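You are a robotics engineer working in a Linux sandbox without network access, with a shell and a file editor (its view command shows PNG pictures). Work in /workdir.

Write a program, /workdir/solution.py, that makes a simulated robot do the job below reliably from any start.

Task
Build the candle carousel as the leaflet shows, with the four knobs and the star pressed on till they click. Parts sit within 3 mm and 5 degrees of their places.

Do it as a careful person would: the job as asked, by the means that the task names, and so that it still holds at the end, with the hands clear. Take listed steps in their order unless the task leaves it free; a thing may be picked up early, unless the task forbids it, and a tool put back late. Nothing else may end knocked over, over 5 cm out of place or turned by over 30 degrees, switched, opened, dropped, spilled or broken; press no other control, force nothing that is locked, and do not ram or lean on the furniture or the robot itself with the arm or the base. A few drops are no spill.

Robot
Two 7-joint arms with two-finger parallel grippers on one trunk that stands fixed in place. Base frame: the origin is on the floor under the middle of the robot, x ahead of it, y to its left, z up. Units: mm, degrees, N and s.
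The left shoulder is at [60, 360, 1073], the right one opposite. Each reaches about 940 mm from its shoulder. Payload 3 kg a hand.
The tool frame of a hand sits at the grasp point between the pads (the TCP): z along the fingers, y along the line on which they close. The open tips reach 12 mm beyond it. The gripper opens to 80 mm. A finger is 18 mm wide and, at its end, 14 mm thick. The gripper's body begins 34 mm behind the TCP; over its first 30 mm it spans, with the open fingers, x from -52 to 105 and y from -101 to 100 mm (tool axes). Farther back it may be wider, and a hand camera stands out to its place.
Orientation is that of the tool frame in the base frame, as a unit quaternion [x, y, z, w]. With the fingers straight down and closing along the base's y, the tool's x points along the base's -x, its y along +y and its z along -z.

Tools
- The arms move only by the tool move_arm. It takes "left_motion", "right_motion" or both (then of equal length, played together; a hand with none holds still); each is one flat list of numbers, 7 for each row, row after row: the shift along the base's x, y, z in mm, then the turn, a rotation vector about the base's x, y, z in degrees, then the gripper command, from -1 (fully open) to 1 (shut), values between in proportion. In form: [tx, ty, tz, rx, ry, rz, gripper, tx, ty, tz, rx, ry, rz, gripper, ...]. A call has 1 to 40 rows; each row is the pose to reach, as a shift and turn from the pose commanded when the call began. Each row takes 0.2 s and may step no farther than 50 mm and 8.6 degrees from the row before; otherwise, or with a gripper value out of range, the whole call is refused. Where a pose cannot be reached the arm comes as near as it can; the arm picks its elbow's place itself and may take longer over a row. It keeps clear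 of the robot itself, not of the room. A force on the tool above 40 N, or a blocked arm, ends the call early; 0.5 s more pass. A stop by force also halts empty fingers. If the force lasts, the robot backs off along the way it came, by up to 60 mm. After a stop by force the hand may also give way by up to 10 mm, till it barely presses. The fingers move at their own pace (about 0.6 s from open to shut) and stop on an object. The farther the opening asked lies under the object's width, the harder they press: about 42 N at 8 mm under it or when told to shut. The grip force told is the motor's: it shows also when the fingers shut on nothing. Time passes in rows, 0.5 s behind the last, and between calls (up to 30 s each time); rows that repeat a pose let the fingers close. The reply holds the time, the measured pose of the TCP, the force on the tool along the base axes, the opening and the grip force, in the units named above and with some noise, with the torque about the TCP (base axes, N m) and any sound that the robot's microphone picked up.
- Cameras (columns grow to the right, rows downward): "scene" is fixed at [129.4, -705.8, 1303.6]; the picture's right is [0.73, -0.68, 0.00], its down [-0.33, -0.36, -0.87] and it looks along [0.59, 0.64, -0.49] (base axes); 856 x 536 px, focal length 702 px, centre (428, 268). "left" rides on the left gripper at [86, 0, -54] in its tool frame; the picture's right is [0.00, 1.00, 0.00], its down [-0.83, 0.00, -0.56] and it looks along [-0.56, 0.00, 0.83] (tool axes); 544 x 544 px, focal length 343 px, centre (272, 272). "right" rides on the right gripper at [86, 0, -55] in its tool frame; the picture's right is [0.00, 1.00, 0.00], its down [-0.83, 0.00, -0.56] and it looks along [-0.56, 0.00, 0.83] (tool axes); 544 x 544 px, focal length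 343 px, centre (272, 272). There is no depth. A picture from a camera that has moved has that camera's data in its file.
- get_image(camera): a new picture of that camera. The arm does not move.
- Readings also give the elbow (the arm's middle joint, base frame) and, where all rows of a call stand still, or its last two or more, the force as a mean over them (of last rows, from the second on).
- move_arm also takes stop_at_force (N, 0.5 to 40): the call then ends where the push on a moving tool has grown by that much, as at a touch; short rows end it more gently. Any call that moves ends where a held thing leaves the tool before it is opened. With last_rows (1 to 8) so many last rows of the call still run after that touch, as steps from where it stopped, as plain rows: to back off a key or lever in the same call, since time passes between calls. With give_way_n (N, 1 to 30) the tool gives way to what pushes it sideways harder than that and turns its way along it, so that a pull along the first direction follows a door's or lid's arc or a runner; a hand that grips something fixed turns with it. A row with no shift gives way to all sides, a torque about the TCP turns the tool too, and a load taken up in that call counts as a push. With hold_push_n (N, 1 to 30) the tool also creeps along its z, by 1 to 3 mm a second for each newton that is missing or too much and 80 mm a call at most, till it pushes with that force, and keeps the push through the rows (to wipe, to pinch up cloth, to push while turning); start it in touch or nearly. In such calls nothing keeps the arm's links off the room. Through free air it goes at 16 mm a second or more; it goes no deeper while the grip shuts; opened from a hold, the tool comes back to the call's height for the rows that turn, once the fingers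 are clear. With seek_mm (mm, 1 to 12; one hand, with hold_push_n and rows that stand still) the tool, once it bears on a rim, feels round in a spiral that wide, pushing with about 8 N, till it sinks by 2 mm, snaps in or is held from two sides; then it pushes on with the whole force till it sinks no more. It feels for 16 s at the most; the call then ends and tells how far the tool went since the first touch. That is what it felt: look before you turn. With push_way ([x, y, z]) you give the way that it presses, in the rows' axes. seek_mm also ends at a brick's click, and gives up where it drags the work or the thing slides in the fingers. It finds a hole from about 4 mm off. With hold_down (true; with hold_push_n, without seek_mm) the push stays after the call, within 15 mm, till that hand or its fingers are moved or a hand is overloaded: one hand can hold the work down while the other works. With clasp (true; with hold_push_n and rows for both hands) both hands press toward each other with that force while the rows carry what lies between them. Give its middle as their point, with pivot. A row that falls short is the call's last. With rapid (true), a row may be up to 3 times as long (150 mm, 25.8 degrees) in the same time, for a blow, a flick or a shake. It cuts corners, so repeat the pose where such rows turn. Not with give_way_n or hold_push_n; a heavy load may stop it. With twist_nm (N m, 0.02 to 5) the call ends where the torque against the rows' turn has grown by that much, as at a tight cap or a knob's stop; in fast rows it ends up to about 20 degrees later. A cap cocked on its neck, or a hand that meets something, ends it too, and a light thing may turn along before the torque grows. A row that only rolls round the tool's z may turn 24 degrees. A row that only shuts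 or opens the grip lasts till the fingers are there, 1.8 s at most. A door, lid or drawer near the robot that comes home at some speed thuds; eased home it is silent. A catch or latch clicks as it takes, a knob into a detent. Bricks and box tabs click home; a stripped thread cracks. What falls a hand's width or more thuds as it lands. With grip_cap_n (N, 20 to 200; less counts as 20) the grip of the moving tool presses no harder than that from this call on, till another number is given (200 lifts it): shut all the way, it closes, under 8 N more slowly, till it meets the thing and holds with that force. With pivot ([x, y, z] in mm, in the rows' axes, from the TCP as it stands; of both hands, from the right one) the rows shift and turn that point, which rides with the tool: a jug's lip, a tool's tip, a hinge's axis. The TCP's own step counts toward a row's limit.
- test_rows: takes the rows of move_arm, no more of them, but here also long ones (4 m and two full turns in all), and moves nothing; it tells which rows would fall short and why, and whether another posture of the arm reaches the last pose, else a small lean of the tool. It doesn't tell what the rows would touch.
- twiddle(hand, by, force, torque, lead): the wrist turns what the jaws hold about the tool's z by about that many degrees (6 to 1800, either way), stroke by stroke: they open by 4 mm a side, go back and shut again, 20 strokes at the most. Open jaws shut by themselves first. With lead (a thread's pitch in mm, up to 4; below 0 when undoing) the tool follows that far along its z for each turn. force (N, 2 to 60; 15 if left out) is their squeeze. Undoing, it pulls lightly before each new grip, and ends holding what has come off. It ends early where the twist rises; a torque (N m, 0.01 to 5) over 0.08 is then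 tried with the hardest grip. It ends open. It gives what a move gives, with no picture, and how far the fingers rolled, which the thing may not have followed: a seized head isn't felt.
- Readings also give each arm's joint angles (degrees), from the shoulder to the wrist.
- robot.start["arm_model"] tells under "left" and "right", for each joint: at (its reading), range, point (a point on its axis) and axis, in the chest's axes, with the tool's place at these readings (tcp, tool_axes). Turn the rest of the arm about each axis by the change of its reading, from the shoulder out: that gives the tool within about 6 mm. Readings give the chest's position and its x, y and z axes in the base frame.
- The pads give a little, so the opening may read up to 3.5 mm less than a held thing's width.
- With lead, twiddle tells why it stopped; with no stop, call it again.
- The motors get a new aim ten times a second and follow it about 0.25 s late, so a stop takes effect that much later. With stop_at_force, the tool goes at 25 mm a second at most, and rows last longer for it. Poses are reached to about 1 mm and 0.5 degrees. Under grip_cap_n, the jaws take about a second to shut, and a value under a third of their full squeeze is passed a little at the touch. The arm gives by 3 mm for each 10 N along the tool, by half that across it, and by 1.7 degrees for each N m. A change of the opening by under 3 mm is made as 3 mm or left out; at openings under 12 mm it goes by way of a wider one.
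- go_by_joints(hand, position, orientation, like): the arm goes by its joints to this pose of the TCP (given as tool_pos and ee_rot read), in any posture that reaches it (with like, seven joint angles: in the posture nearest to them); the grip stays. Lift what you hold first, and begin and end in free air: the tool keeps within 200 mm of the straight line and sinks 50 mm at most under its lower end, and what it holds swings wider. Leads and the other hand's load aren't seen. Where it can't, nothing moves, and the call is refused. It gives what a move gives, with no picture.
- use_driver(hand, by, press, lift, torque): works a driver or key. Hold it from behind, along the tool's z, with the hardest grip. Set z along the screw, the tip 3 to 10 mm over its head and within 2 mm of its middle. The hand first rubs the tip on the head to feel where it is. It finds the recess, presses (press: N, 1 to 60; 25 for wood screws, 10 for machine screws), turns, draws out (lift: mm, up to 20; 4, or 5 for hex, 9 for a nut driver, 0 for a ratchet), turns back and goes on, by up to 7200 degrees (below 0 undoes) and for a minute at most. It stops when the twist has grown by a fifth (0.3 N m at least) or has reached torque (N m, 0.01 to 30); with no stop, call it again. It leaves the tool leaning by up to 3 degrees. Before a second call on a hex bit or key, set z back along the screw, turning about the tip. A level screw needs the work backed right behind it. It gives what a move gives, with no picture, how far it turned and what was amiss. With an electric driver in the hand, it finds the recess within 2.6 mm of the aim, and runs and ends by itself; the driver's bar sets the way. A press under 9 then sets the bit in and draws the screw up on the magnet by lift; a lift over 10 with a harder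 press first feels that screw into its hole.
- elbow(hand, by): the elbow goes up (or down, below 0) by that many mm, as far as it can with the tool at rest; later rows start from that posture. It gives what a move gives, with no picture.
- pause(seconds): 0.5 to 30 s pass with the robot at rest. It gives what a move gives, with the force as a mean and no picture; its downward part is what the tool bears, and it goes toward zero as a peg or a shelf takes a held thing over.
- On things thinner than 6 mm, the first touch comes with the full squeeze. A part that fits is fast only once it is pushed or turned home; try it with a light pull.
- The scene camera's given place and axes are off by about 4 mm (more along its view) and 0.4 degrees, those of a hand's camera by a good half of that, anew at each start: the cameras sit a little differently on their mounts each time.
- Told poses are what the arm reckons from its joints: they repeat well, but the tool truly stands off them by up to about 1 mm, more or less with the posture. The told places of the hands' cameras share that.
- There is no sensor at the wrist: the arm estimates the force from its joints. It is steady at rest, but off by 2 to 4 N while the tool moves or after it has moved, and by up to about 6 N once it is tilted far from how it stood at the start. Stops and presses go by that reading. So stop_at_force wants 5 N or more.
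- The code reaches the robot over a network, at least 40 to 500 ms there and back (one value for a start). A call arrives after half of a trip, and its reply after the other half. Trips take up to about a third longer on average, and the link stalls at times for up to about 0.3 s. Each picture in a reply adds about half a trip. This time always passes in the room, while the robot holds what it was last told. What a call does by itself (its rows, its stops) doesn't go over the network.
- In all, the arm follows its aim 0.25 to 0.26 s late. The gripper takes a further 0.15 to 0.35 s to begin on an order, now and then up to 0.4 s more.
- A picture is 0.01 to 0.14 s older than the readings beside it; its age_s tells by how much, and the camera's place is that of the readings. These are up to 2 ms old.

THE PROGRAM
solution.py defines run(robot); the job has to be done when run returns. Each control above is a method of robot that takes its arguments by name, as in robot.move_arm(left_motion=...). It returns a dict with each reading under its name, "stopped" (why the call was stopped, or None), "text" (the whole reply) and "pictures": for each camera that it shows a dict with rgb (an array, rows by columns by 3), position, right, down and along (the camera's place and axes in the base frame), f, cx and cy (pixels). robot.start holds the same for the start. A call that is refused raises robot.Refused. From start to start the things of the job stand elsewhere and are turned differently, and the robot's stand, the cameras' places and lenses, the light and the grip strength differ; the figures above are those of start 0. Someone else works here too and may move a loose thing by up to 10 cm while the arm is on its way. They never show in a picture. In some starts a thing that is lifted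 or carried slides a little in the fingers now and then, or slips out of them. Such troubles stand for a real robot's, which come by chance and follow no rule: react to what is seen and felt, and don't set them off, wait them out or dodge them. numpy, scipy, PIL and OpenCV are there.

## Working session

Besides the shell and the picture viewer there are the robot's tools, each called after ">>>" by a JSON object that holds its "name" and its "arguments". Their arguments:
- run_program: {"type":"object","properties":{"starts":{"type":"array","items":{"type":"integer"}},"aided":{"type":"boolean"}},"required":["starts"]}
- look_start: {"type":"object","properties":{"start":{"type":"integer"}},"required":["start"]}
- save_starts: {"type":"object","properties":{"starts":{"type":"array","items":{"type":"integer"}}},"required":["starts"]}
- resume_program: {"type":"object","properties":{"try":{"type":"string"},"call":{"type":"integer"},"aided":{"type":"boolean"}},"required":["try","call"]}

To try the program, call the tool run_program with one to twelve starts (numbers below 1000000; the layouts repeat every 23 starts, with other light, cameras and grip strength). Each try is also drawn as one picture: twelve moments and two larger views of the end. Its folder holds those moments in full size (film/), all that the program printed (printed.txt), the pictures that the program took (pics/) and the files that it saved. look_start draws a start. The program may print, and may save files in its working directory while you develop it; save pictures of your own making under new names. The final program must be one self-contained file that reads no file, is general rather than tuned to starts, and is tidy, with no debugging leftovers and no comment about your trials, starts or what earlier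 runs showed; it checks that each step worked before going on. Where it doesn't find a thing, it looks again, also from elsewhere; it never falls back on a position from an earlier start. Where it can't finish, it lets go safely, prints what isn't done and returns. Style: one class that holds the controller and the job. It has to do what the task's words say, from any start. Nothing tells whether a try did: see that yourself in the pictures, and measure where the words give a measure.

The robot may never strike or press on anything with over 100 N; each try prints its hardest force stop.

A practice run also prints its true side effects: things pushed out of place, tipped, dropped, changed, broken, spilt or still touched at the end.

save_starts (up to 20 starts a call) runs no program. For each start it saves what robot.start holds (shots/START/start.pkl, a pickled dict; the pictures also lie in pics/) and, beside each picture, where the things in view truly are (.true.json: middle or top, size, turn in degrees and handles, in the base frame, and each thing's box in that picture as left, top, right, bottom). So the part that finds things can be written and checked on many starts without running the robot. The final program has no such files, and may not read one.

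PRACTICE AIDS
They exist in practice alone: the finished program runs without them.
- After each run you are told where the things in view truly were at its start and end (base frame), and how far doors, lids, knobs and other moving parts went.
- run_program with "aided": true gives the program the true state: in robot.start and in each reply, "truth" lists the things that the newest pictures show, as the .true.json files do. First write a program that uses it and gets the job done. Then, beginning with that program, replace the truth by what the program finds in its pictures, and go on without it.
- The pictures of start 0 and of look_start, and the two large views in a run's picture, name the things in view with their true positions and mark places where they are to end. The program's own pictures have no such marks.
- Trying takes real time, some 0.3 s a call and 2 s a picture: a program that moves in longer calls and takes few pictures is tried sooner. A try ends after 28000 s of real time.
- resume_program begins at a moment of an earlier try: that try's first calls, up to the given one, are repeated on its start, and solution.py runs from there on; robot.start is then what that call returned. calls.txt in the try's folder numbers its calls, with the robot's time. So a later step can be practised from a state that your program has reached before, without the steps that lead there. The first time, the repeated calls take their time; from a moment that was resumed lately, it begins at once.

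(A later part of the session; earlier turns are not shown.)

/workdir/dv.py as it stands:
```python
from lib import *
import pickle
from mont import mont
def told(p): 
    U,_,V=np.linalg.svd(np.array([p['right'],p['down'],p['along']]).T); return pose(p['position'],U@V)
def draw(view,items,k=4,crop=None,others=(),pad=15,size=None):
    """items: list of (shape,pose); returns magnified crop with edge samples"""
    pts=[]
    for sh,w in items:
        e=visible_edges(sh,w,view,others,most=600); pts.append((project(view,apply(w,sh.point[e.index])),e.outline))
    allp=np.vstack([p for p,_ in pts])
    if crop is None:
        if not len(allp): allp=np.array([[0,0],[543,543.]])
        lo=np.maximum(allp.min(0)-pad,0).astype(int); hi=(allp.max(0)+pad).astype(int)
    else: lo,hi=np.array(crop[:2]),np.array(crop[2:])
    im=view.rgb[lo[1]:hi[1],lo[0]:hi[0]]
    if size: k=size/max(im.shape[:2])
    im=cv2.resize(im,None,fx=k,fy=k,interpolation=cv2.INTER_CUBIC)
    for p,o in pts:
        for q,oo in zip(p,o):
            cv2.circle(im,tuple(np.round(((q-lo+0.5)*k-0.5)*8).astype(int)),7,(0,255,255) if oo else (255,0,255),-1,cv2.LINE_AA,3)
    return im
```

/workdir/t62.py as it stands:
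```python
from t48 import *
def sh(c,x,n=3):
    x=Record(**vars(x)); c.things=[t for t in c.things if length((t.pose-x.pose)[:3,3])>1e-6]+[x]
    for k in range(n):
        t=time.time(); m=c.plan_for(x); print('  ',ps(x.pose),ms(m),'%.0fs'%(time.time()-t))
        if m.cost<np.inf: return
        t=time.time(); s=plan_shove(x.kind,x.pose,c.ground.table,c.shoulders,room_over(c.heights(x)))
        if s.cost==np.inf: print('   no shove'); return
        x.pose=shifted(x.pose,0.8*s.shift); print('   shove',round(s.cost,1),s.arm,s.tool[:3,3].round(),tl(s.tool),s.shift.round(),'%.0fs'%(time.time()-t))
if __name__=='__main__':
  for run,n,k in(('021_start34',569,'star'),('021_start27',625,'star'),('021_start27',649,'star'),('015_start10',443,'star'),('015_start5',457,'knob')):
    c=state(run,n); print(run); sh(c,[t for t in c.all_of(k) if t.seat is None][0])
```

```bash
cd /workdir; ls runs | tail -30; wc -l runs/032_start18/log.txt; cut -c1-200 runs/032_start18/log.txt | head -150
```

```text
020_start19
021_start25
021_start27
021_start34
021_start36
021_start37
021_start39
021_start40
021_start45
022_start18
022_start20
022_start27
022_start34
022_start36
022_start40
022_start45
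023_start16
023_start21
024_start18
025_start18
026_start18
027_start18
028_start18
029_start18
030_start18
031_start4600
031_start4602
031_start4626
031_start4629
032_start18
554 runs/032_start18/log.txt
> inspect star(597.3 377.4 758.7 | t100.3 az-40 yaw48.4)  [0]
 > look_at [615.4 362.2 754.4]  [0]
  #456 1140s l n20 d(-25.9 303.9 -149.6) -> [614.4, 361.8, 821.5] F[-1.3, 0.8, 0.9] w79.9 j[-8, 25, 7, 126, -5, 30, 18]  
    view 0 (614.6 361.7 821.7 | t179.4 az-129 yaw-165.2)
  #458 1144s l n16 d(1.0 0.4 -2.1) -> [615.8, 362.8, 819.5] F[-0.8, 0.5, 0.0] w79.9 j[-23, 28, 22, 125, -20, 30, -46]  
    view 1 (615.6 362.9 819.7 | t179.8 az33 yaw120.1)
   = star(597.2 377.1 758.5 | t103.3 az-40 yaw48.4)
> plan_for star(597.2 377.1 758.5 | t103.3 az-40 yaw48.4)  [9]
< plan_for move[15.0 arm0 seatNone open55 pick(612.0 364.8 762.4 | t180.0 az-29 yaw-129.9) put(701.2 286.9 762.4 | t172.7 az91 yaw91.7)]
> plan_for star(597.2 377.1 758.5 | t103.3 az-40 yaw48.4) None  [11]
< plan_for move[15.0 arm0 seatNone open55 pick(612.0 364.8 762.4 | t180.0 az-29 yaw-129.9) put(701.2 286.9 762.4 | t172.7 az91 yaw91.7)]
> pick star(597.2 377.1 758.5 | t103.3 az-40 yaw48.4) move[15.0 arm0 seatNone open55 pick(612.0 364.8 762.4 | t180.0 az-29 yaw-129.9) put(701.2 286.9 762.4 | t172.7 az91 yaw91.7)]  [13]
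  #460 1152s l n15 d(-3.3 1.7 -29.7) -> [611.4, 364.1, 789.5] F[-0.4, 0.9, 0.7] w54.9 j[-2, 29, 2, 126, -2, 25, 36]  
  #461 1154s l n6 d(0.6 0.7 -7.1) -> [612.9, 364.9, 783.0] F[-0.4, 0.5, 1.3] w54.9 j[1, 30, -1, 125, 1, 24, 49]  
    view 2 (613.1 365.1 783.1 | t179.7 az37 yaw-129.9)
  #463 1157s l n12 d(-1.1 -0.0 -24.6){'stop_at_force': 6} -> [611.8, 364.4, 760.3] F[-2.9, 0.5, 5.0] w54.6 j[1, 33, -1, 124, 2, 22, 48]  
  #464 1159s l n3 d(0.0 0.0 0.0) -> [612.3, 364.3, 760.3] F[-0.4, -0.7, 4.3] w38.8 j[1, 33, -1, 124, 2, 22, 49]  
     fit pick 0.46/577 (597.2 377.3 758.4 | t103.0 az-40 yaw48.6) d[-0.1  0.2 -0.1]
  #465 1161s l n6 d(0.0 0.0 22.0) -> [611.4, 364.9, 780.4] F[-0.7, 0.5, 0.3] w0.0 j[1, 30, -1, 125, 2, 24, 49] stopped in row 6 (left hand): the held thing left the tool; the commanded pose is now the
> free_hands   [27]
  #466 1162s l n3 d(0.0 0.0 0.0) -> [611.4, 364.9, 780.4] F[-0.6, 0.5, 0.5] w12.0 j[1, 30, -1, 125, 2, 24, 49]  
  #467 1164s l n4 d(0.0 0.0 30.0) -> [611.4, 364.9, 810.3] F[0.0, 0.4, 0.9] w12.0 j[1, 26, -2, 126, 2, 28, 49]  
> take_stock   [29]
  #468 1167s l n13 d(-41.4 125.1 179.7) -> [569.5, 490.2, 990.4] F[-0.9, -1.0, 0.0] w79.7 j[-12, 2, -2, 129, 0, 49, -14]  
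  #470 1170s l n11 d(150.5 -0.2 -0.4) -> [720.8, 490.1, 990.1] F[-0.2, 0.4, 0.8] w79.7 j[-11, 26, 0, 94, 0, 60, -26]  
  #472 1173s l n12 d(-0.8 -200.1 -0.1) -> [719.3, 289.7, 989.4] F[-0.2, 1.4, 0.2] w79.7 j[4, 24, 3, 98, -2, 58, 7]  
  #474 1176s l n10 d(-149.3 0.3 0.6) -> [570.0, 289.9, 990.2] F[-0.8, 0.8, 1.3] w79.7 j[4, 0, 4, 131, 0, 49, 8]  
  #476 1179s l n12 d(0.0 -199.9 -0.2) -> [570.3, 90.2, 990.2] F[0.2, 1.6, 0.1] w79.7 j[16, 10, 12, 118, -3, 52, 40]  
  #478 1181s l n10 d(149.7 -0.2 -0.2) -> [719.8, 89.7, 989.6] F[-1.0, 0.1, -0.2] w79.7 j[14, 34, 11, 82, -6, 65, 26]  
  #480 1186s l n21 d(-269.8 360.3 60.4) -> [450.0, 450.5, 1050.4] F[-0.6, 0.3, 0.6] w79.7 j[-7, -24, -6, 147, -3, 57, -11]  
  #481 1190s r n10 d(120.3 19.5 -60.5) -> [570.0, -429.5, 989.5] F[-1.4, 1.5, 0.0] w79.9 j[-20, 0, 12, 131, 0, 48, -8]  
  #483 1192s r n11 d(150.0 -0.5 0.5) -> [720.3, -430.7, 990.7] F[-2.0, 0.7, -1.5] w79.9 j[-17, 25, 12, 97, -6, 59, -18]  
  #485 1196s r n12 d(-0.3 200.7 -0.7) -> [719.7, -230.2, 989.8] F[-1.8, 0.8, -0.8] w79.9 j[-1, 26, 14, 95, -7, 60, 15]  
  #487 1198s r n10 d(-149.7 0.2 0.2) -> [569.8, -229.8, 989.5] F[-0.9, -0.6, -1.6] w79.9 j[-2, 2, 16, 129, -1, 49, 15]  
  #489 1201s r n12 d(0.2 199.8 0.5) -> [570.2, -29.5, 990.5] F[-0.6, -1.0, -3.3] w79.9 j[9, 16, 25, 111, -8, 54, 49]  
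  #491 1204s r n10 d(149.8 -0.5 -0.5) -> [720.4, -30.5, 990.0] F[-3.1, 0.9, 0.6] w79.9 j[12, 41, 21, 73, -15, 69, 33]  
   stock base(640.5 58.9 742.4 | t0.0 az12 yaw-88.9) seat 0
   stock spindle(640.6 58.9 762.4 | t0.0 az12 yaw-73.7) seat 0
   stock turntable(641.5 57.0 782.6 | t0.7 az121 yaw123.6) seat 0
   stock tree(626.7 27.4 788.8 | t0.7 az121 yaw48.5) seat 1
   stock tree(674.6 59.2 788.8 | t0.7 az121 yaw-160.7) seat 2
   stock tree(623.1 84.7 788.2 | t0.7 az121 yaw-55.9) seat 0
   stock candle(722.5 60.5 763.4 | t0.0 az12 yaw-148.7) seat 1
   stock candle(638.9 140.9 763.4 | t0.0 az12 yaw46.3) seat 2
   stock candle(642.2 -23.1 763.4 | t0.0 az12 yaw60.7) seat 0
   stock candle(558.6 57.3 763.4 | t0.0 az12 yaw30.8) seat 3
   stock pillar(689.5 109.9 762.4 | t0.0 az12 yaw1.0) seat 1
   stock pillar(691.5 9.9 762.4 | t0.0 az12 yaw91.1) seat 0
   stock pillar(589.6 107.9 762.4 | t0.0 az12 yaw91.4) seat 2
   stock pillar(591.6 7.9 762.4 | t0.0 az12 yaw30.8) seat 3
   stock brace(640.6 58.9 871.4 | t0.0 az12 yaw-134.0) seat 0
   stock knob(689.6 109.9 879.4 | t0.0 az12 yaw-13.5) seat 1
   stock knob(691.6 9.9 879.4 | t0.0 az12 yaw-73.9) seat 0
   stock knob(589.6 107.9 879.4 | t0.0 az12 yaw90.6) seat 2
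   stock knob(591.6 7.9 879.4 | t0.0 az12 yaw31.3) seat 3
   stock fan(640.6 58.9 896.4 | t0.0 az12 yaw-84.7) seat 0
   stock star(600.6 378.9 759.2 | t101.7 az-44 yaw47.9) seat None
> inspect star(600.6 378.9 759.2 | t101.7 az-44 yaw47.9)  [73]
 > look_at [617.6 362.7 754.3]  [73]
  #493 1218s r n22 d(-270.4 -419.5 60.0) -> [449.3, -449.5, 1050.0] F[-2.1, 0.2, -1.0] w79.9 j[-18, -25, 5, 147, 2, 58, -14]  
  #494 1221s l n15 d(167.3 -87.5 -230.8) -> [617.0, 362.7, 819.7] F[-1.3, 0.3, 1.0] w79.7 j[0, 26, 0, 125, 0, 29, 14]  
    view 15 (616.9 363.1 819.8 | t179.9 az-164 yaw-165.3)
  #496 1226s l n16 d(0.6 0.0 -0.4) -> [617.7, 362.8, 818.9] F[-0.8, 1.7, 0.1] w79.7 j[-15, 27, 14, 125, -12, 30, -52]  
    view 16 (617.9 363.0 818.9 | t179.9 az-89 yaw120.1)
   = star(600.6 378.5 758.5 | t103.3 az-44 yaw48.0)
> plan_for star(600.6 378.5 758.5 | t103.3 az-44 yaw48.0)  [89]
< plan_for move[13.9 arm0 seatNone open45 pick(621.0 359.0 762.9 | t170.0 az136 yaw136.2) put(607.8 -183.5 766.3 | t167.4 az22 yaw59.5)]
> plan_for star(600.6 378.5 758.5 | t103.3 az-44 yaw48.0) None  [91]
< plan_for move[13.9 arm0 seatNone open45 pick(621.0 359.0 762.9 | t170.0 az136 yaw136.2) put(607.8 -183.5 766.3 | t167.4 az22 yaw59.5)]
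> pick star(600.6 378.5 758.5 | t103.3 az-44 yaw48.0) move[13.9 arm0 seatNone open45 pick(621.0 359.0 762.9 | t170.0 az136 yaw136.2) put(607.8 -183.5 766.3 | t167.4 az22 yaw59.5)]  [93]
  #498 1233s l n9 d(3.3 -3.8 -36.0) -> [621.7, 358.8, 782.7] F[-2.0, -1.0, 0.7] w44.7 j[-5, 33, 6, 117, -17, 38, -30]  
    view 17 (621.6 358.9 783.0 | t170.0 az136 yaw136.0)
  #500 1236s l n12 d(-0.9 0.0 -23.8){'stop_at_force': 6} -> [621.0, 358.9, 761.6] F[-0.8, 0.8, 1.5] w44.7 j[-5, 36, 6, 117, -17, 36, -29] stopped in row 12 (left hand): the force on the tool changed b
  #501 1238s l n3 d(0.0 0.0 0.0) -> [621.0, 359.0, 761.6] F[-0.6, 0.8, 1.5] w29.0 j[-5, 36, 6, 117, -17, 36, -29]  
     fit pick 0.49/668 (600.4 378.4 758.2 | t102.7 az-44 yaw47.9) d[-0.2 -0.1 -0.3]
  #502 1240s l n6 d(0.0 0.0 22.0) -> [621.1, 359.1, 783.4] F[-0.5, -0.2, 0.2] w29.0 j[-5, 33, 6, 118, -17, 38, -30]  
> set_down left (623.2 -159.8 762.0 | t103.3 az-120 yaw-30.0)  [103]
  #503 1247s l n32 d(-13.1 -542.6 7.8) -> [607.8, -183.6, 791.4] F[-1.4, 1.0, 1.0] w29.0 j[34, 62, 20, 67, -38, 53, -55]  
    view 18 (607.8 -183.4 791.4 | t167.1 az21 yaw59.4)
 > measure_held left .  [111]
     fit measure_held 0.52/815 (623.3 -158.9 788.7 | t102.6 az-120 yaw-29.5) d[0.2 0.8 0.3]
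 < measure_held True
  #505 1249s l n13 d(-0.4 -0.5 -28.0){'stop_at_force': 6.0} -> [607.1, -183.8, 771.2] F[-1.0, -0.2, 1.4] w0.0 j[34, 64, 19, 66, -39, 51, -55] stopped in row 6 (left hand): the held thing left the tool
!! set_down: RuntimeError('the star slipped out of the hand')
> free_hands   [113]
  #506 1250s l n3 d(0.0 0.0 0.0) -> [607.2, -183.8, 771.1] F[-1.0, 0.0, 1.5] w12.0 j[34, 64, 19, 66, -39, 51, -55]  
  #507 1252s l n4 d(0.0 0.0 30.0) -> [607.3, -183.7, 801.4] F[-1.1, -0.2, -0.6] w12.0 j[34, 61, 20, 68, -38, 53, -55]  
> take_stock   [116]
  #508 1257s l n23 d(-29.5 533.3 157.2) -> [577.6, 349.5, 958.7] F[-0.8, 0.0, -0.1] w79.9 j[-5, 3, 7, 134, -2, 41, -22]  
  #509 1259s l n8 d(-7.6 140.5 31.3) -> [569.9, 489.5, 989.5] F[-0.6, -0.2, 0.2] w79.9 j[-13, 2, -2, 129, 0, 49, -14]  
  #511 1262s l n11 d(150.1 0.5 0.5) -> [719.9, 490.3, 990.6] F[-1.5, 0.3, 0.5] w79.9 j[-12, 26, 1, 95, 0, 60, -26]  
  #513 1265s l n12 d(0.1 -200.3 -0.6) -> [720.4, 290.1, 990.0] F[-1.1, 0.9, 1.3] w79.9 j[3, 24, 3, 97, -2, 59, 7]  
  #515 1268s l n11 d(-150.4 -0.1 0.0) -> [569.9, 290.2, 989.9] F[-0.2, 1.0, 0.8] w79.9 j[4, 0, 4, 131, 0, 49, 8]  
  #517 1271s l n12 d(0.1 -200.2 0.1) -> [569.5, 90.0, 989.5] F[-1.2, 1.5, 1.0] w79.9 j[15, 10, 13, 118, -3, 52, 40]  
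  #519 1274s l n11 d(150.5 0.0 0.5) -> [720.6, 90.2, 990.3] F[-1.8, 1.3, 1.3] w79.9 j[14, 34, 11, 82, -7, 64, 26]  
  #521 1279s l n21 d(-270.6 359.8 59.7) -> [449.6, 449.4, 1050.2] F[-2.2, 0.4, 0.5] w79.9 j[-10, -25, -3, 147, -2, 57, -11]  
  #522 1282s r n10 d(120.5 19.9 -59.9) -> [570.5, -429.3, 989.8] F[-1.2, -0.7, -0.8] w79.9 j[-16, 0, 8, 131, 0, 49, -7]  
  #524 1285s r n10 d(149.5 -0.7 0.2) -> [720.0, -430.0, 990.2] F[-0.8, -0.4, -1.1] w79.9 j[-14, 24, 9, 98, -4, 58, -19]  
  #526 1288s r n12 d(0.0 200.0 -0.2) -> [719.5, -230.4, 990.1] F[-1.3, -1.1, -1.0] w79.9 j[2, 26, 11, 95, -5, 59, 14]  
  #528 1290s r n10 d(-149.5 0.4 -0.1) -> [570.2, -230.0, 989.7] F[-0.7, -0.9, -1.8] w79.9 j[1, 2, 13, 128, 0, 50, 14]  
  #530 1294s r n12 d(-0.2 200.0 0.3) -> [569.9, -29.6, 990.5] F[1.2, 0.0, -1.4] w79.9 j[15, 16, 19, 111, -6, 54, 48]  
  #532 1296s r n11 d(150.1 -0.4 -0.5) -> [719.8, -30.5, 989.5] F[-1.1, -0.5, -0.8] w79.9 j[14, 40, 18, 73, -12, 68, 32]  
   stock base(640.7 59.1 741.7 | t0.0 az10 yaw-88.9) seat 0
   stock spindle(640.7 59.1 761.7 | t0.0 az10 yaw-73.7) seat 0
   stock turntable(641.7 57.3 781.9 | t0.7 az119 yaw123.6) seat 0
   stock tree(626.9 27.6 788.1 | t0.7 az119 yaw48.5) seat 1
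   stock tree(674.8 59.4 788.1 | t0.7 az119 yaw-160.7) seat 2
   stock tree(623.2 85.0 787.5 | t0.7 az119 yaw-55.9) seat 0
   stock candle(722.7 60.8 762.6 | t0.0 az10 yaw-148.7) seat 1
   stock candle(639.0 141.1 762.7 | t0.0 az10 yaw46.3) seat 2
   stock candle(642.3 -22.9 762.7 | t0.0 az10 yaw60.7) seat 0
   stock candle(558.7 57.5 762.8 | t0.0 az10 yaw30.8) seat 3
   stock pillar(689.7 110.1 761.7 | t0.0 az10 yaw1.0) seat 1
   stock pillar(691.7 10.1 761.7 | t0.0 az10 yaw91.1) seat 0
   stock pillar(589.7 108.1 761.7 | t0.0 az10 yaw91.4) seat 2
   stock pillar(591.7 8.1 761.8 | t0.0 az10 yaw30.8) seat 3
   stock brace(640.8 59.1 870.7 | t0.0 az10 yaw-134.0) seat 0
   stock knob(689.7 110.1 878.7 | t0.0 az10 yaw-13.5) seat 1
   stock knob(691.7 10.2 878.7 | t0.0 az10 yaw-73.9) seat 0
   stock knob(589.8 108.1 878.7 | t0.0 az10 yaw90.6) seat 2
   stock knob(591.8 8.1 878.8 | t0.0 az10 yaw31.3) seat 3
   stock fan(640.8 59.1 895.7 | t0.0 az10 yaw-84.7) seat 0
   stock star(617.9 -157.3 759.2 | t104.4 az-110 yaw-21.2) seat None
> inspect star(617.9 -157.3 759.2 | t104.4 az-110 yaw-21.2)  [160]
 > look_at [ 609.9 -179.1  753.2]  [160]
  #534 1307s r n15 d(-109.9 -148.6 -171.3) -> [609.8, -179.6, 818.3] F[-2.7, -0.6, -1.4] w79.9 j[3, 29, 14, 120, -14, 32, 28]  
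    view 31 (610.4 -179.0 818.3 | t179.8 az-112 yaw-180.0)
  #536 1310s r n16 d(0.1 0.5 -0.1) -> [610.6, -178.4, 818.5] F[-0.1, 0.3, -1.8] w79.9 j[-12, 33, 29, 119, -28, 34, -38]  
    view 32 (610.8 -178.3 818.3 | t179.8 az72 yaw-105.3)
   = star(618.3 -157.1 758.5 | t103.3 az-110 yaw-21.7)
> plan_for star(618.3 -157.1 758.5 | t103.3 az-110 yaw-21.7)  [174]
< plan_for move[7.8 arm1 seatNone open45 pick(608.6 -183.6 764.8 | t146.0 az70 yaw-110.1) put(634.0 -197.4 776.8 | t119.6 az-52 yaw-49.8)]
> plan_for star(618.3 -157.1 758.5 | t103.3 az-110 yaw-21.7) None  [175]
< plan_for move[7.8 arm1 seatNone open45 pick(608.6 -183.6 764.8 | t146.0 az70 yaw-110.1) put(634.0 -197.4 776.8 | t119.6 az-52 yaw-49.8)]
> pick star(618.3 -157.1 758.5 | t103.3 az-110 yaw-21.7) move[7.8 arm1 seatNone open45 pick(608.6 -183.6 764.8 | t146.0 az70 yaw-110.1) put(634.0 -197.4 776.8 | t119.6 az-52 yaw-49.8)]  [176]
  #538 1320s r n11 d(-2.0 -5.2 -27.6) -> [608.5, -183.4, 791.0] F[-1.9, -0.7, -0.3] w44.9 j[-40, 50, 47, 130, -20, 3, -57]  
  #539 1322s r n1 d(0.0 0.0 0.0){'hand': 'right', 'by': 300} -> [608.6, -183.6, 791.1] F[-3.0, -2.1, -0.6] w44.9 j[3, 32, 14, 123, 75, 21, -126]  {'right hand out of reach, approached as far as the ar
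    view 33 (608.4 -183.4 790.8 | t146.1 az70 yaw-109.9)
  #541 1326s r n14 d(-0.3 0.1 -30.3){'stop_at_force': 6} -> [608.6, -183.6, 763.1] F[-2.1, -1.4, 1.9] w44.9 j[2, 36, 15, 121, 77, 20, -130] stopped in row 14 (right hand): the force on the tool change
  #542 1328s r n3 d(0.0 0.0 0.0) -> [608.6, -183.5, 763.1] F[-2.0, -1.1, 1.4] w29.0 j[2, 36, 15, 121, 77, 20, -130]  
     fit pick 0.34/540 (617.5 -158.1 758.5 | t103.4 az-110 yaw-21.3) d[-0.8 -1.   0. ]
  #543 1329s r n6 d(0.0 0.0 22.0) -> [608.3, -183.5, 785.3] F[-2.5, -0.3, 0.0] w29.0 j[3, 33, 14, 123, 75, 21, -127]  
> set_down right (638.8 -204.3 749.1 | t9.0 az-45 yaw45.0)  [190]
  #544 1331s r n19 d(23.9 -13.6 28.9) -> [614.3, -186.8, 798.6] F[-2.5, -0.7, -1.4] w0.0 j[15, 31, 7, 126, 61, 5, -122] stopped in row 7 (right hand): the held thing left the tool; the commanded pose 
!! set_down: RuntimeError('the star slipped out of the hand')
> free_hands   [191]
  #545 1332s r n3 d(0.0 0.0 0.0) -> [614.3, -187.0, 798.3] F[-2.4, -1.1, -0.7] w12.0 j[15, 31, 7, 126, 61, 5, -122]  
  #546 1334s r n4 d(0.0 0.0 30.0) -> [613.6, -186.6, 828.2] F[-1.8, -0.9, -1.0] w12.0 j[19, 26, 3, 128, 56, 8, -116]  
> take_stock   [194]
  #547 1338s r n20 d(-163.6 -263.4 221.8) -> [450.5, -450.1, 1050.5] F[-1.9, 0.3, 0.0] w12.0 j[8, -26, -20, 147, -10, 58, -5]  
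```

```bash
cd /workdir; grep -v "^ *#\|stock \|view \|look_at" runs/032_start18/log.txt | sed -n 28,110p | cut -c1-210; cat t48.py; cat t51.py; cat ana.py | head -70
```

```text
> plan_for star(618.3 -157.1 758.5 | t103.3 az-110 yaw-21.7) None  [175]
< plan_for move[7.8 arm1 seatNone open45 pick(608.6 -183.6 764.8 | t146.0 az70 yaw-110.1) put(634.0 -197.4 776.8 | t119.6 az-52 yaw-49.8)]
> pick star(618.3 -157.1 758.5 | t103.3 az-110 yaw-21.7) move[7.8 arm1 seatNone open45 pick(608.6 -183.6 764.8 | t146.0 az70 yaw-110.1) put(634.0 -197.4 776.8 | t119.6 az-52 yaw-49.8)]  [176]
     fit pick 0.34/540 (617.5 -158.1 758.5 | t103.4 az-110 yaw-21.3) d[-0.8 -1.   0. ]
> set_down right (638.8 -204.3 749.1 | t9.0 az-45 yaw45.0)  [190]
!! set_down: RuntimeError('the star slipped out of the hand')
> free_hands   [191]
> inspect star(595.9 -137.5 760.4 | t110.5 az-116 yaw-38.2)  [244]
   = star(595.9 -137.8 759.5 | t109.2 az-115 yaw-38.4)
> plan_for star(595.9 -137.8 759.5 | t109.2 az-115 yaw-38.4)  [263]
< plan_for move[18.0 arm1 seatNone open55 pick(587.9 -154.7 763.7 | t165.0 az-25 yaw154.6) put(554.2 209.5 758.3 | t160.8 az-12 yaw-20.0)]
> plan_for star(595.9 -137.8 759.5 | t109.2 az-115 yaw-38.4) None  [264]
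< plan_for move[18.0 arm1 seatNone open55 pick(587.9 -154.7 763.7 | t165.0 az-25 yaw154.6) put(554.2 209.5 758.3 | t160.8 az-12 yaw-20.0)]
> pick star(595.9 -137.8 759.5 | t109.2 az-115 yaw-38.4) move[18.0 arm1 seatNone open55 pick(587.9 -154.7 763.7 | t165.0 az-25 yaw154.6) put(554.2 209.5 758.3 | t160.8 az-12 yaw-20.0)]  [266]
!! pick: RuntimeError('the star did not come between the fingers')
     fit pick 0.42/635 (595.5 -137.3 759.6 | t109.6 az-115 yaw-38.6) d[-0.4  0.5  0. ]
> free_hands   [289]
> inspect star(576.9 -158.2 742.9 | t4.4 az171 yaw53.0)  [340]
   = star(591.7 -147.1 760.4 | t119.8 az-122 yaw-45.1)
> plan_for star(591.7 -147.1 760.4 | t119.8 az-122 yaw-45.1)  [360]
< plan_for nomove
> plan_for star(591.7 -147.1 760.4 | t119.8 az-122 yaw-45.1) None  [362]
< plan_for nomove
> shove star(591.7 -147.1 760.4 | t119.8 az-122 yaw-45.1)  [363]
< shove True
> inspect star(586.1 -115.4 760.4 | t119.8 az-122 yaw-45.1)  [389]
   = star(590.8 -122.4 759.5 | t118.5 az-149 yaw-68.4)
> plan_for star(590.8 -122.4 759.5 | t118.5 az-149 yaw-68.4)  [398]
< plan_for nomove
> plan_for star(590.8 -122.4 759.5 | t118.5 az-149 yaw-68.4) None  [400]
< plan_for nomove
> shove star(590.8 -122.4 759.5 | t118.5 az-149 yaw-68.4)  [401]
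< shove True
> inspect star(596.2 -91.0 759.5 | t118.5 az-149 yaw-68.4)  [418]
   = star(577.6 -85.9 750.0 | t101.1 az-114 yaw-25.2)
> plan_for star(577.6 -85.9 750.0 | t101.1 az-114 yaw-25.2)  [432]
< plan_for nomove
> plan_for star(577.6 -85.9 750.0 | t101.1 az-114 yaw-25.2) None  [433]
< plan_for nomove
> shove star(577.6 -85.9 750.0 | t101.1 az-114 yaw-25.2)  [434]
< shove True
> inspect star(582.2 -56.3 750.0 | t101.1 az-114 yaw-25.2)  [452]
   = star(580.9 -79.2 750.0 | t101.2 az-116 yaw-27.6)
> plan_for star(580.9 -79.2 750.0 | t101.2 az-116 yaw-27.6)  [464]
< plan_for nomove
> plan_for star(580.9 -79.2 750.0 | t101.2 az-116 yaw-27.6) None  [465]
< plan_for nomove
> shove star(580.9 -79.2 750.0 | t101.2 az-116 yaw-27.6)  [467]
< shove True
> inspect star(586.2 -48.5 750.0 | t101.2 az-116 yaw-27.6)  [486]
   = star(581.0 -53.9 750.0 | t100.8 az-110 yaw-21.4)
> plan_for star(581.0 -53.9 750.0 | t100.8 az-110 yaw-21.4)  [494]
< plan_for nomove
> plan_for star(581.0 -53.9 750.0 | t100.8 az-110 yaw-21.4) None  [495]
< plan_for nomove
> shove star(581.0 -53.9 750.0 | t100.8 az-110 yaw-21.4)  [497]
< shove False
> inspect star(581.0 -53.9 750.0 | t100.8 az-110 yaw-21.4)  [497]
   = star(581.2 -53.8 750.0 | t100.7 az-110 yaw-21.4)
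> plan_for star(581.2 -53.8 750.0 | t100.7 az-110 yaw-21.4)  [507]
< plan_for nomove
> plan_for star(581.2 -53.8 750.0 | t100.7 az-110 yaw-21.4) None  [508]
< plan_for nomove
> shove star(581.2 -53.8 750.0 | t100.7 az-110 yaw-21.4)  [510]
< shove False
> inspect star(581.2 -53.8 750.0 | t100.7 az-110 yaw-21.4)  [510]
   = star(581.0 -54.0 750.0 | t100.6 az-110 yaw-21.3)
> plan_for star(581.0 -54.0 750.0 | t100.6 az-110 yaw-21.3)  [518]
< plan_for nomove
> plan_for star(581.0 -54.0 750.0 | t100.6 az-110 yaw-21.3) None  [520]
< plan_for nomove
> shove star(581.0 -54.0 750.0 | t100.6 az-110 yaw-21.3)  [521]
< shove False
> inspect star(581.0 -54.0 750.0 | t100.6 az-110 yaw-21.3)  [522]
   = star(581.1 -53.8 749.9 | t100.3 az-110 yaw-21.3)
> plan_for star(581.1 -53.8 749.9 | t100.3 az-110 yaw-21.3)  [530]
< plan_for nomove
> plan_for star(581.1 -53.8 749.9 | t100.3 az-110 yaw-21.3) None  [532]
< plan_for nomove
> shove star(581.1 -53.8 749.9 | t100.3 az-110 yaw-21.3)  [533]
< shove False
> inspect star(581.1 -53.8 749.9 | t100.3 az-110 yaw-21.3)  [533]
   = star(581.2 -53.8 750.0 | t100.6 az-110 yaw-21.2)
from t21 import *
import gzip
def state(run,n):
    c=Carousel.__new__(Carousel); vars(c).update(pickle.load(gzip.open(f'runs/{run}/states/{n}.pkl'))); c.tried=[]
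    c.holders=[(PARTS[k].holder,p) for k,p in c.holders]; return c
def ms(m): return 'NOWAY' if m.cost==np.inf else '[%.1f %s %s>%s seat %s goal %s]'%(m.cost,'LR'[m.arm],tl(m.start@m.style.grasp),tl(m.goal@m.style.grasp),m.seat,ps(m.goal))
if __name__=='__main__':
  for run,n,k in(('015_start10',443,'star'),('015_start12',153,'tree'),('015_start5',457,'knob')):
    c=state(run,n); x=[t for t in c.all_of(k) if t.seat is None][0]; t=time.time(); m=c.plan_for(x); print(run,ps(x.pose),ms(m),'%.0fs'%(time.time()-t))
    t=time.time(); s=plan_shove(k,x.pose,c.ground.table,c.shoulders,room_over(c.heights(x)))
    if s.cost<np.inf:
        x.pose=shifted(x.pose,0.8*s.shift); print('  shove',round(s.cost,1),s.arm,ps(s.tool),s.shift.round(),'%.0fs'%(time.time()-t),ms(c.plan_for(x)))
from ana import *
def fitted(d,items):
    v=mk(d); im=cv2.resize(v.rgb,None,fx=2,fy=2,interpolation=cv2.INTER_CUBIC)
    for i,(sh,w) in enumerate(items):
        e=visible_edges(sh,w,v,items[:i]+items[i+1:],most=200)
        for q in project(v,apply(w,sh.point[e.index])): im[int(round(2*q[1]+.5)),int(round(2*q[0]+.5))]=(0,255,255)
    return im
def crop(d,point,half=110,items=None,scale=2):
    v=mk(d); 
    if items is None:
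        items=[(PARTS[k].shape,p) for k,p,s in d['things']]+([(PARTS[d['held'][0]].shape,d['tool']@d['held'][1])] if d['held'] else [])
    im=cv2.copyMakeBorder(fitted(d,items),400,400,400,400,cv2.BORDER_CONSTANT); x,y=(2*project(v,np.array(point,float))).astype(int)+400
    return cv2.resize(im[y-2*half:y+2*half,x-2*half:x+2*half],(440,440),interpolation=cv2.INTER_AREA if half>110 else cv2.INTER_CUBIC)
if __name__=='__main__':
    a=sys.argv[1:]; ims=[]
    for run,i,x,y,z,h in zip(*[iter(a)]*6): ims.append(crop(load('021_start'+run if len(run)<4 else run).raw[int(i)],(float(x),float(y),float(z)),int(h)))
    mont(ims,'v/m.png',3 if len(ims)!=4 else 2,scale=1)
import os
os.environ['OMP_NUM_THREADS']='1'; os.environ['OPENBLAS_NUM_THREADS']='1'
from dv import *
import lib, time, sys, glob
from harness import ps as _ps
def ps(p): return _ps(lib,p)
NAMES={'carousel base':'base','steel spindle':'spindle','white turntable':'turntable','fir tree':'tree','turned pillar':'pillar','red cross brace':'brace','little red candle':'candle','fan wheel':'fan','pillar knob':'knob'}
def records(run):
    f=open(f'/workdir/runs/{run}/views.pkl','rb'); out=[]
    while True:
        try: out.append(pickle.load(f))
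        except Exception: return out
def mk(d):
    p=dict(d['pic'],rgb=cv2.imdecode(d['png'],1)); v=make_view(p,d['pose'],d['tool'],d['w']); add_colours(v,d['balance']); v.d=d; return v
def load(run):
    R=records(run); return Record(raw=[r[1] for r in R if r[0]=='view'],stocks=[r[1:] for r in R if r[0]=='stock'])
def offline(things,ground):
    c=Carousel.__new__(Carousel); c.shoulders=[np.array([60,360,1073.]),np.array([60,-360,1073.])]
    c.things=[Record(kind=k,pose=p.copy(),seat=s) for k,p,s in things]; c.ground=ground; c.doubted=[]; c.tried=[]
    c.holders=[(PARTS[t.kind].holder,pose(t.pose[:3,3])) for t in c.things if PARTS[t.kind].holder and t.seat is None]
    return c
def showmap(top,extra=None):
    im=cv2.applyColorMap((np.clip((top-735)/200,0,1)**.5*255).astype(np.uint8),cv2.COLORMAP_TURBO)
    if extra is not None: im[~extra]//=2
    return im[120:1000,50:480].transpose(1,0,2)[::-1,::-1,::-1].copy()
def overlay(d,size=544):
    v=mk(d); items=[(PARTS[k].shape,p) for k,p,s in d['things']]
    if d['held']: items.append((PARTS[d['held'][0]].shape,d['tool']@d['held'][1]))
    im=v.rgb.copy()
    for i,(sh,w) in enumerate(items):
        e=visible_edges(sh,w,v,items[:i]+items[i+1:],most=300)
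        for q in project(v,apply(w,sh.point[e.index])): im[int(round(q[1])),int(round(q[0]))]=(0,255,255)
    return im
```

```bash
cd /workdir; for d in runs/022_* runs/021_* runs/015_* ; do echo -n "$d: "; grep "fit measure_held" $d/log.txt | sed 's/.*d\[//; s/\]//' | awk '{printf "%.0f ", $3}'; echo " slips: $(grep -c 'left the tool' $d/log.txt)"; done
```

```text
runs/022_start18: -0 -1 2 -3 -3 -1 -1 -0 6 -1 0 0 0 1 2 6 0 -0 0 1 -6  slips: 0
runs/022_start20: 3 -1 -3 -3 -3 3 -2 5 -1 1 0 0 0 1 5 1 0 0  slips: 1
runs/022_start27: 0 1 -2 -4 -2 5 2 1 1 0 0 2 0 -2 -0 1 6 -1 1 -0 1 2  slips: 2
runs/022_start34: 0 0 -2 -3 3 18 1 6 -0 -1 0 0 0 0 1 0 0 5 5 1 2 -0 -4  slips: 2
runs/022_start36: -1 1 -1 -3 -4 -0 -1 -1 1 0 0 -0 0 2 -0 1 5 0 1 0 3  slips: 0
runs/022_start40: -4 0 0 1 -2 14 6 -0 -0 1 1 1 0 0 2 0 0 -1 1 -1 1 -7  slips: 2
runs/022_start45: 0 1 -3 -4 -2 9 -0 -4 6 -0 1 -0 1 0 2 -2 -1 0 1 2 3  slips: 1
runs/021_start25: 0 1 -1 4 -2 5 5 -1 -1 1 -0 0 0 0 -0 5 6 6 6 2  slips: 0
runs/021_start27: 5 0 -2 -2 -1 5 -1 -1 -1 0 1 0 0 2 1 -0 6 -1 -1 -1 1 -0 -0 -1 1  slips: 0
runs/021_start34: -5 -3 0 -2 -2 -0 5 -0 -0 -0 0 2 0 0 1 -0 -0 5 3 7  slips: 0
runs/021_start36: 4 1 -2 -2 -2 2 -1 1 0 1 0 0 1 1 -0 5 0 -0 2 1 1  slips: 0
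runs/021_start37: 4 1 -2 -1 -2 2 -0 -0 -0 0 0 0 0 1 4 5 4 4 1 1 1 1 -1 1 -0 0 1 6 2 0 2 -6 4  slips: 0
runs/021_start39: 1 1 -0 -1 -2 2 5 -2 -1 1 -3 0 -0 -0 0 2 -1 0 -1 1 1 -3  slips: 1
runs/021_start40: 0  slips: 0
runs/021_start45: 1 0 -2 -2 -3 4 1 2 -0 5 1 0 0 0 1 5 0 -0 -0 2 1 2  slips: 1
runs/015_start1: 3 1 -1 -2 10 5 4 -0 -1 1 1 1 0 2 0 -0 1 0 2 6  slips: 0
runs/015_start10: -0 1 0 -1 -1 3 -1 0 4 -1 1 0 0 0 1 0 1 6 6 1  slips: 0
runs/015_start12: 0 -0 -2 -2  slips: 0
runs/015_start15: -1 -0 0 4 4 4 6 0 0 -0 1 0 0 1 1 0 0 5 0 6 1 1  slips: 0
runs/015_start19: -0 4 0 4 -2 -2 -0 -1 0 -1 0 -0 0 1  slips: 0
runs/015_start5: -2 -6 3 -2 -2 6 5 4 5 0 -0 -0 0 1 -1 -1 -0 4  slips: 0
runs/015_start8: 4 1 1 -2 4 -2 6 -1 4 4 0 -0 0 0 1 0 2 -0 -0 2 1  slips: 0
runs/015_start9: 5 1 2 -2 -2 2 -0 -2 -1 0 -0 0 0 2 -1 -1 0 5 6 2  slips: 0
```

```bash
cd /workdir; cp -r src src_ctx9; cat ed.py; cat t64.py; cat t81.py; cat t21.py | head -30
```

```text
def sub(f,a,b):
    f='/workdir/src/'+f; t=open(f).read(); assert t.count(a)==1,(f,t.count(a),a); open(f,'w').write(t.replace(a,b))
def block(f,first,nxt,new):
    """replace from text `first` up to (not including) text `nxt` (None: end of file)"""
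    f='/workdir/src/'+f; t=open(f).read(); assert t.count(first)==1,(t.count(first),first); i=t.index(first); j=t.index(nxt,i+1) if nxt else len(t); open(f,'w').write(t[:i]+new+t[j:])
# dry run of the whole job on the first stock of a run
from t62 import *
def dry(run):
    D=load(run); st=D.stocks[0]; c=offline(*st); c.early_moves=0; c.base_in_reach=True; log=[]; t0=time.time()
    rng=np.random.default_rng(1); PARTS['star'].topples=int(os.environ.get('TOP',9))
    for l in open(f'runs/{run}/log.txt'):
        pass
    def move_on(x,later=None):
        m=c.plan_for(x,later)
        if m.cost==np.inf:
            s=plan_shove(x.kind,x.pose,c.ground.table,c.shoulders,room_over(c.heights(x)))
            if s.cost==np.inf: log.append(f'NOWAY({x.kind} {ps(x.pose)})'); return False
            x.pose=shifted(x.pose,0.8*s.shift); log.append(f'SHOVE({x.kind})'); return True
        T=m.goal@m.style.grasp
        if m.seat is None or m.cost>7 or T[2,0]<-0.6: log.append('%s%s:%.0f%s%s%s'%('EARLY-' if later else '',x.kind,m.cost,'' if m.seat is not None else '>t%d'%angle(m.goal[:3,2],UP),' len' if m.style.lying and m.style.width in(21,54,39.5) else '',' under' if T[2,0]<-0.6 else ''))
        x.pose,x.seat=m.goal,m.seat
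        if m.seat is None and m.goal[2,2]>0.7: x.pose=standing((*m.goal[:2,3],c.ground.floor[cells(m.goal[:3,3])]),heading(m.goal[:3,0]))
        elif m.seat is None: x.pose=rested(x.kind,shifted(x.pose,-0.01*UP),c.ground.floor); x.pose=shifted(x.pose,sinking(PARTS[x.kind].shape,x.pose,c.ground.floor)[0]*UP)
        if m.seat is None:
            mid=apply(x.pose,PARTS[x.kind].shape.middle); x.pose=standing(mid+rng.normal(0,1.5,3)*(1,1,0),rng.normal(0,3))@pose(-mid)@x.pose
        return True
    c.move_on=move_on; c.inspect=lambda x:None
    for x in c.things:
        if PARTS[x.kind].topples: x.pose=rested(x.kind,x.pose,c.ground.floor)
    goal=c.working_place(); c.clear_lane(goal); c.base().pose=pose(goal,c.base().pose[:3,:3])
    try:
        for n in range(45):
            if c.unfinished(): c.next_step(False)
    except RuntimeError as e: log.append('FAIL '+str(e))
    return '%s %.0fs %s %s'%(run,time.time()-t0,c.unfinished() or '',' | '.join(log))
if __name__=='__main__':
    from multiprocessing import Pool
    runs=sys.argv[1:] or list({int(r.split('start')[1])%23:os.path.basename(r) for r in sorted(glob.glob('runs/01[45]_*')+glob.glob('runs/02[12]_*'))}.values())
    with Pool(2) as p:
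        for r in p.imap(dry,runs): print(r,flush=True)
from t77 import *
from t48 import ms
def test(cs):
  for run,kind,c,vs in cases(cs):
    place=c.base().pose[:3,3]; t=time.time(); r=find_fallen(kind,vs,c.placed(),c.ground,c.footing(),place)
    print(run,[(ps(x.pose),'%.2f %.2f'%(x.share,x.trust)) for x in r[:2]],'%.0fs'%(time.time()-t))
    if r:
        th=Record(kind=kind,pose=r[0].pose,seat=None); c.things.append(th); m=c.plan_for(th); print('   ',ms(m),m.cost<np.inf and m.style.width)
if __name__=='__main__':
  test([tuple(a.split(':')) for a in sys.argv[1:]] or [('025_start18','fan'),('026_start18','fan'),('022_start20','fan'),('022_start45','star'),('022_start34','star'),('021_start36','star'),('021_start45','star')])
from ana import *
def tl(T): return '%d/%d'%(round(angle(T[:3,2],-UP)*np.sign(-T[2,0]+1e-6)),round(heading(-T[:3,0])))
def dry(c,pull=True):
    base=c.things[0]
    rows,_=cells(base.pose[:3,3]+np.outer(np.arange(-60,61,20),(0,1,0)))
    front=place_of(rows,c.ground.table[rows].argmax(1))[:,0].max()
    p=base.pose[0,3]-max(front+108,640); print('base',base.pose[:2,3].round(),'pull',round(p))
    if pull and p>0: base.pose=shifted(base.pose,(-p,0,0))
    for kind in list(PARTS)[1:]:
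        out=''; t=time.time()
        for n in range(12):
            if not c.free_seats(kind): break
            loose=[x for x in c.all_of(kind) if x.seat is None]
            if not loose: out+=' MISSING'; break
            ms=[c.plan_for(x,c.seat_goals(kind)) for x in loose]; i=int(np.argmin([m.cost for m in ms])); m=ms[i]; x=loose[i]
            if m.cost==np.inf: out+=' NOWAY '+ps(x.pose); x.seat=c.free_seats(kind)[0]; x.pose=c.seat_pose(kind,x.seat); continue
            out+=' [%.1f %s %s>%s%s]'%(m.cost,'LR'[m.arm],tl(m.start@m.style.grasp),tl(m.goal@m.style.grasp),'' if m.seat is not None else ' via(%d,%d,t%d)'%(*m.goal[:2,3],angle(m.goal[:3,2],UP)))
            x.pose,x.seat=m.goal,m.seat
            if m.seat is None and m.goal[2,2]>0.7: x.pose=standing((*m.goal[:2,3],c.ground.floor[cells(m.goal[:3,3])]),heading(m.goal[:3,0]))
        print(' ',kind,'%.0fs'%(time.time()-t),out,flush=True)
if __name__=='__main__':
    for r in sys.argv[1:]:
        D=load(r); c=offline(*D.stocks[0])
        for t in c.all_of('knob'): t.pose=standing((*apply(t.pose,PARTS['knob'].shape.middle)[:2],748))
        dry(c)
```

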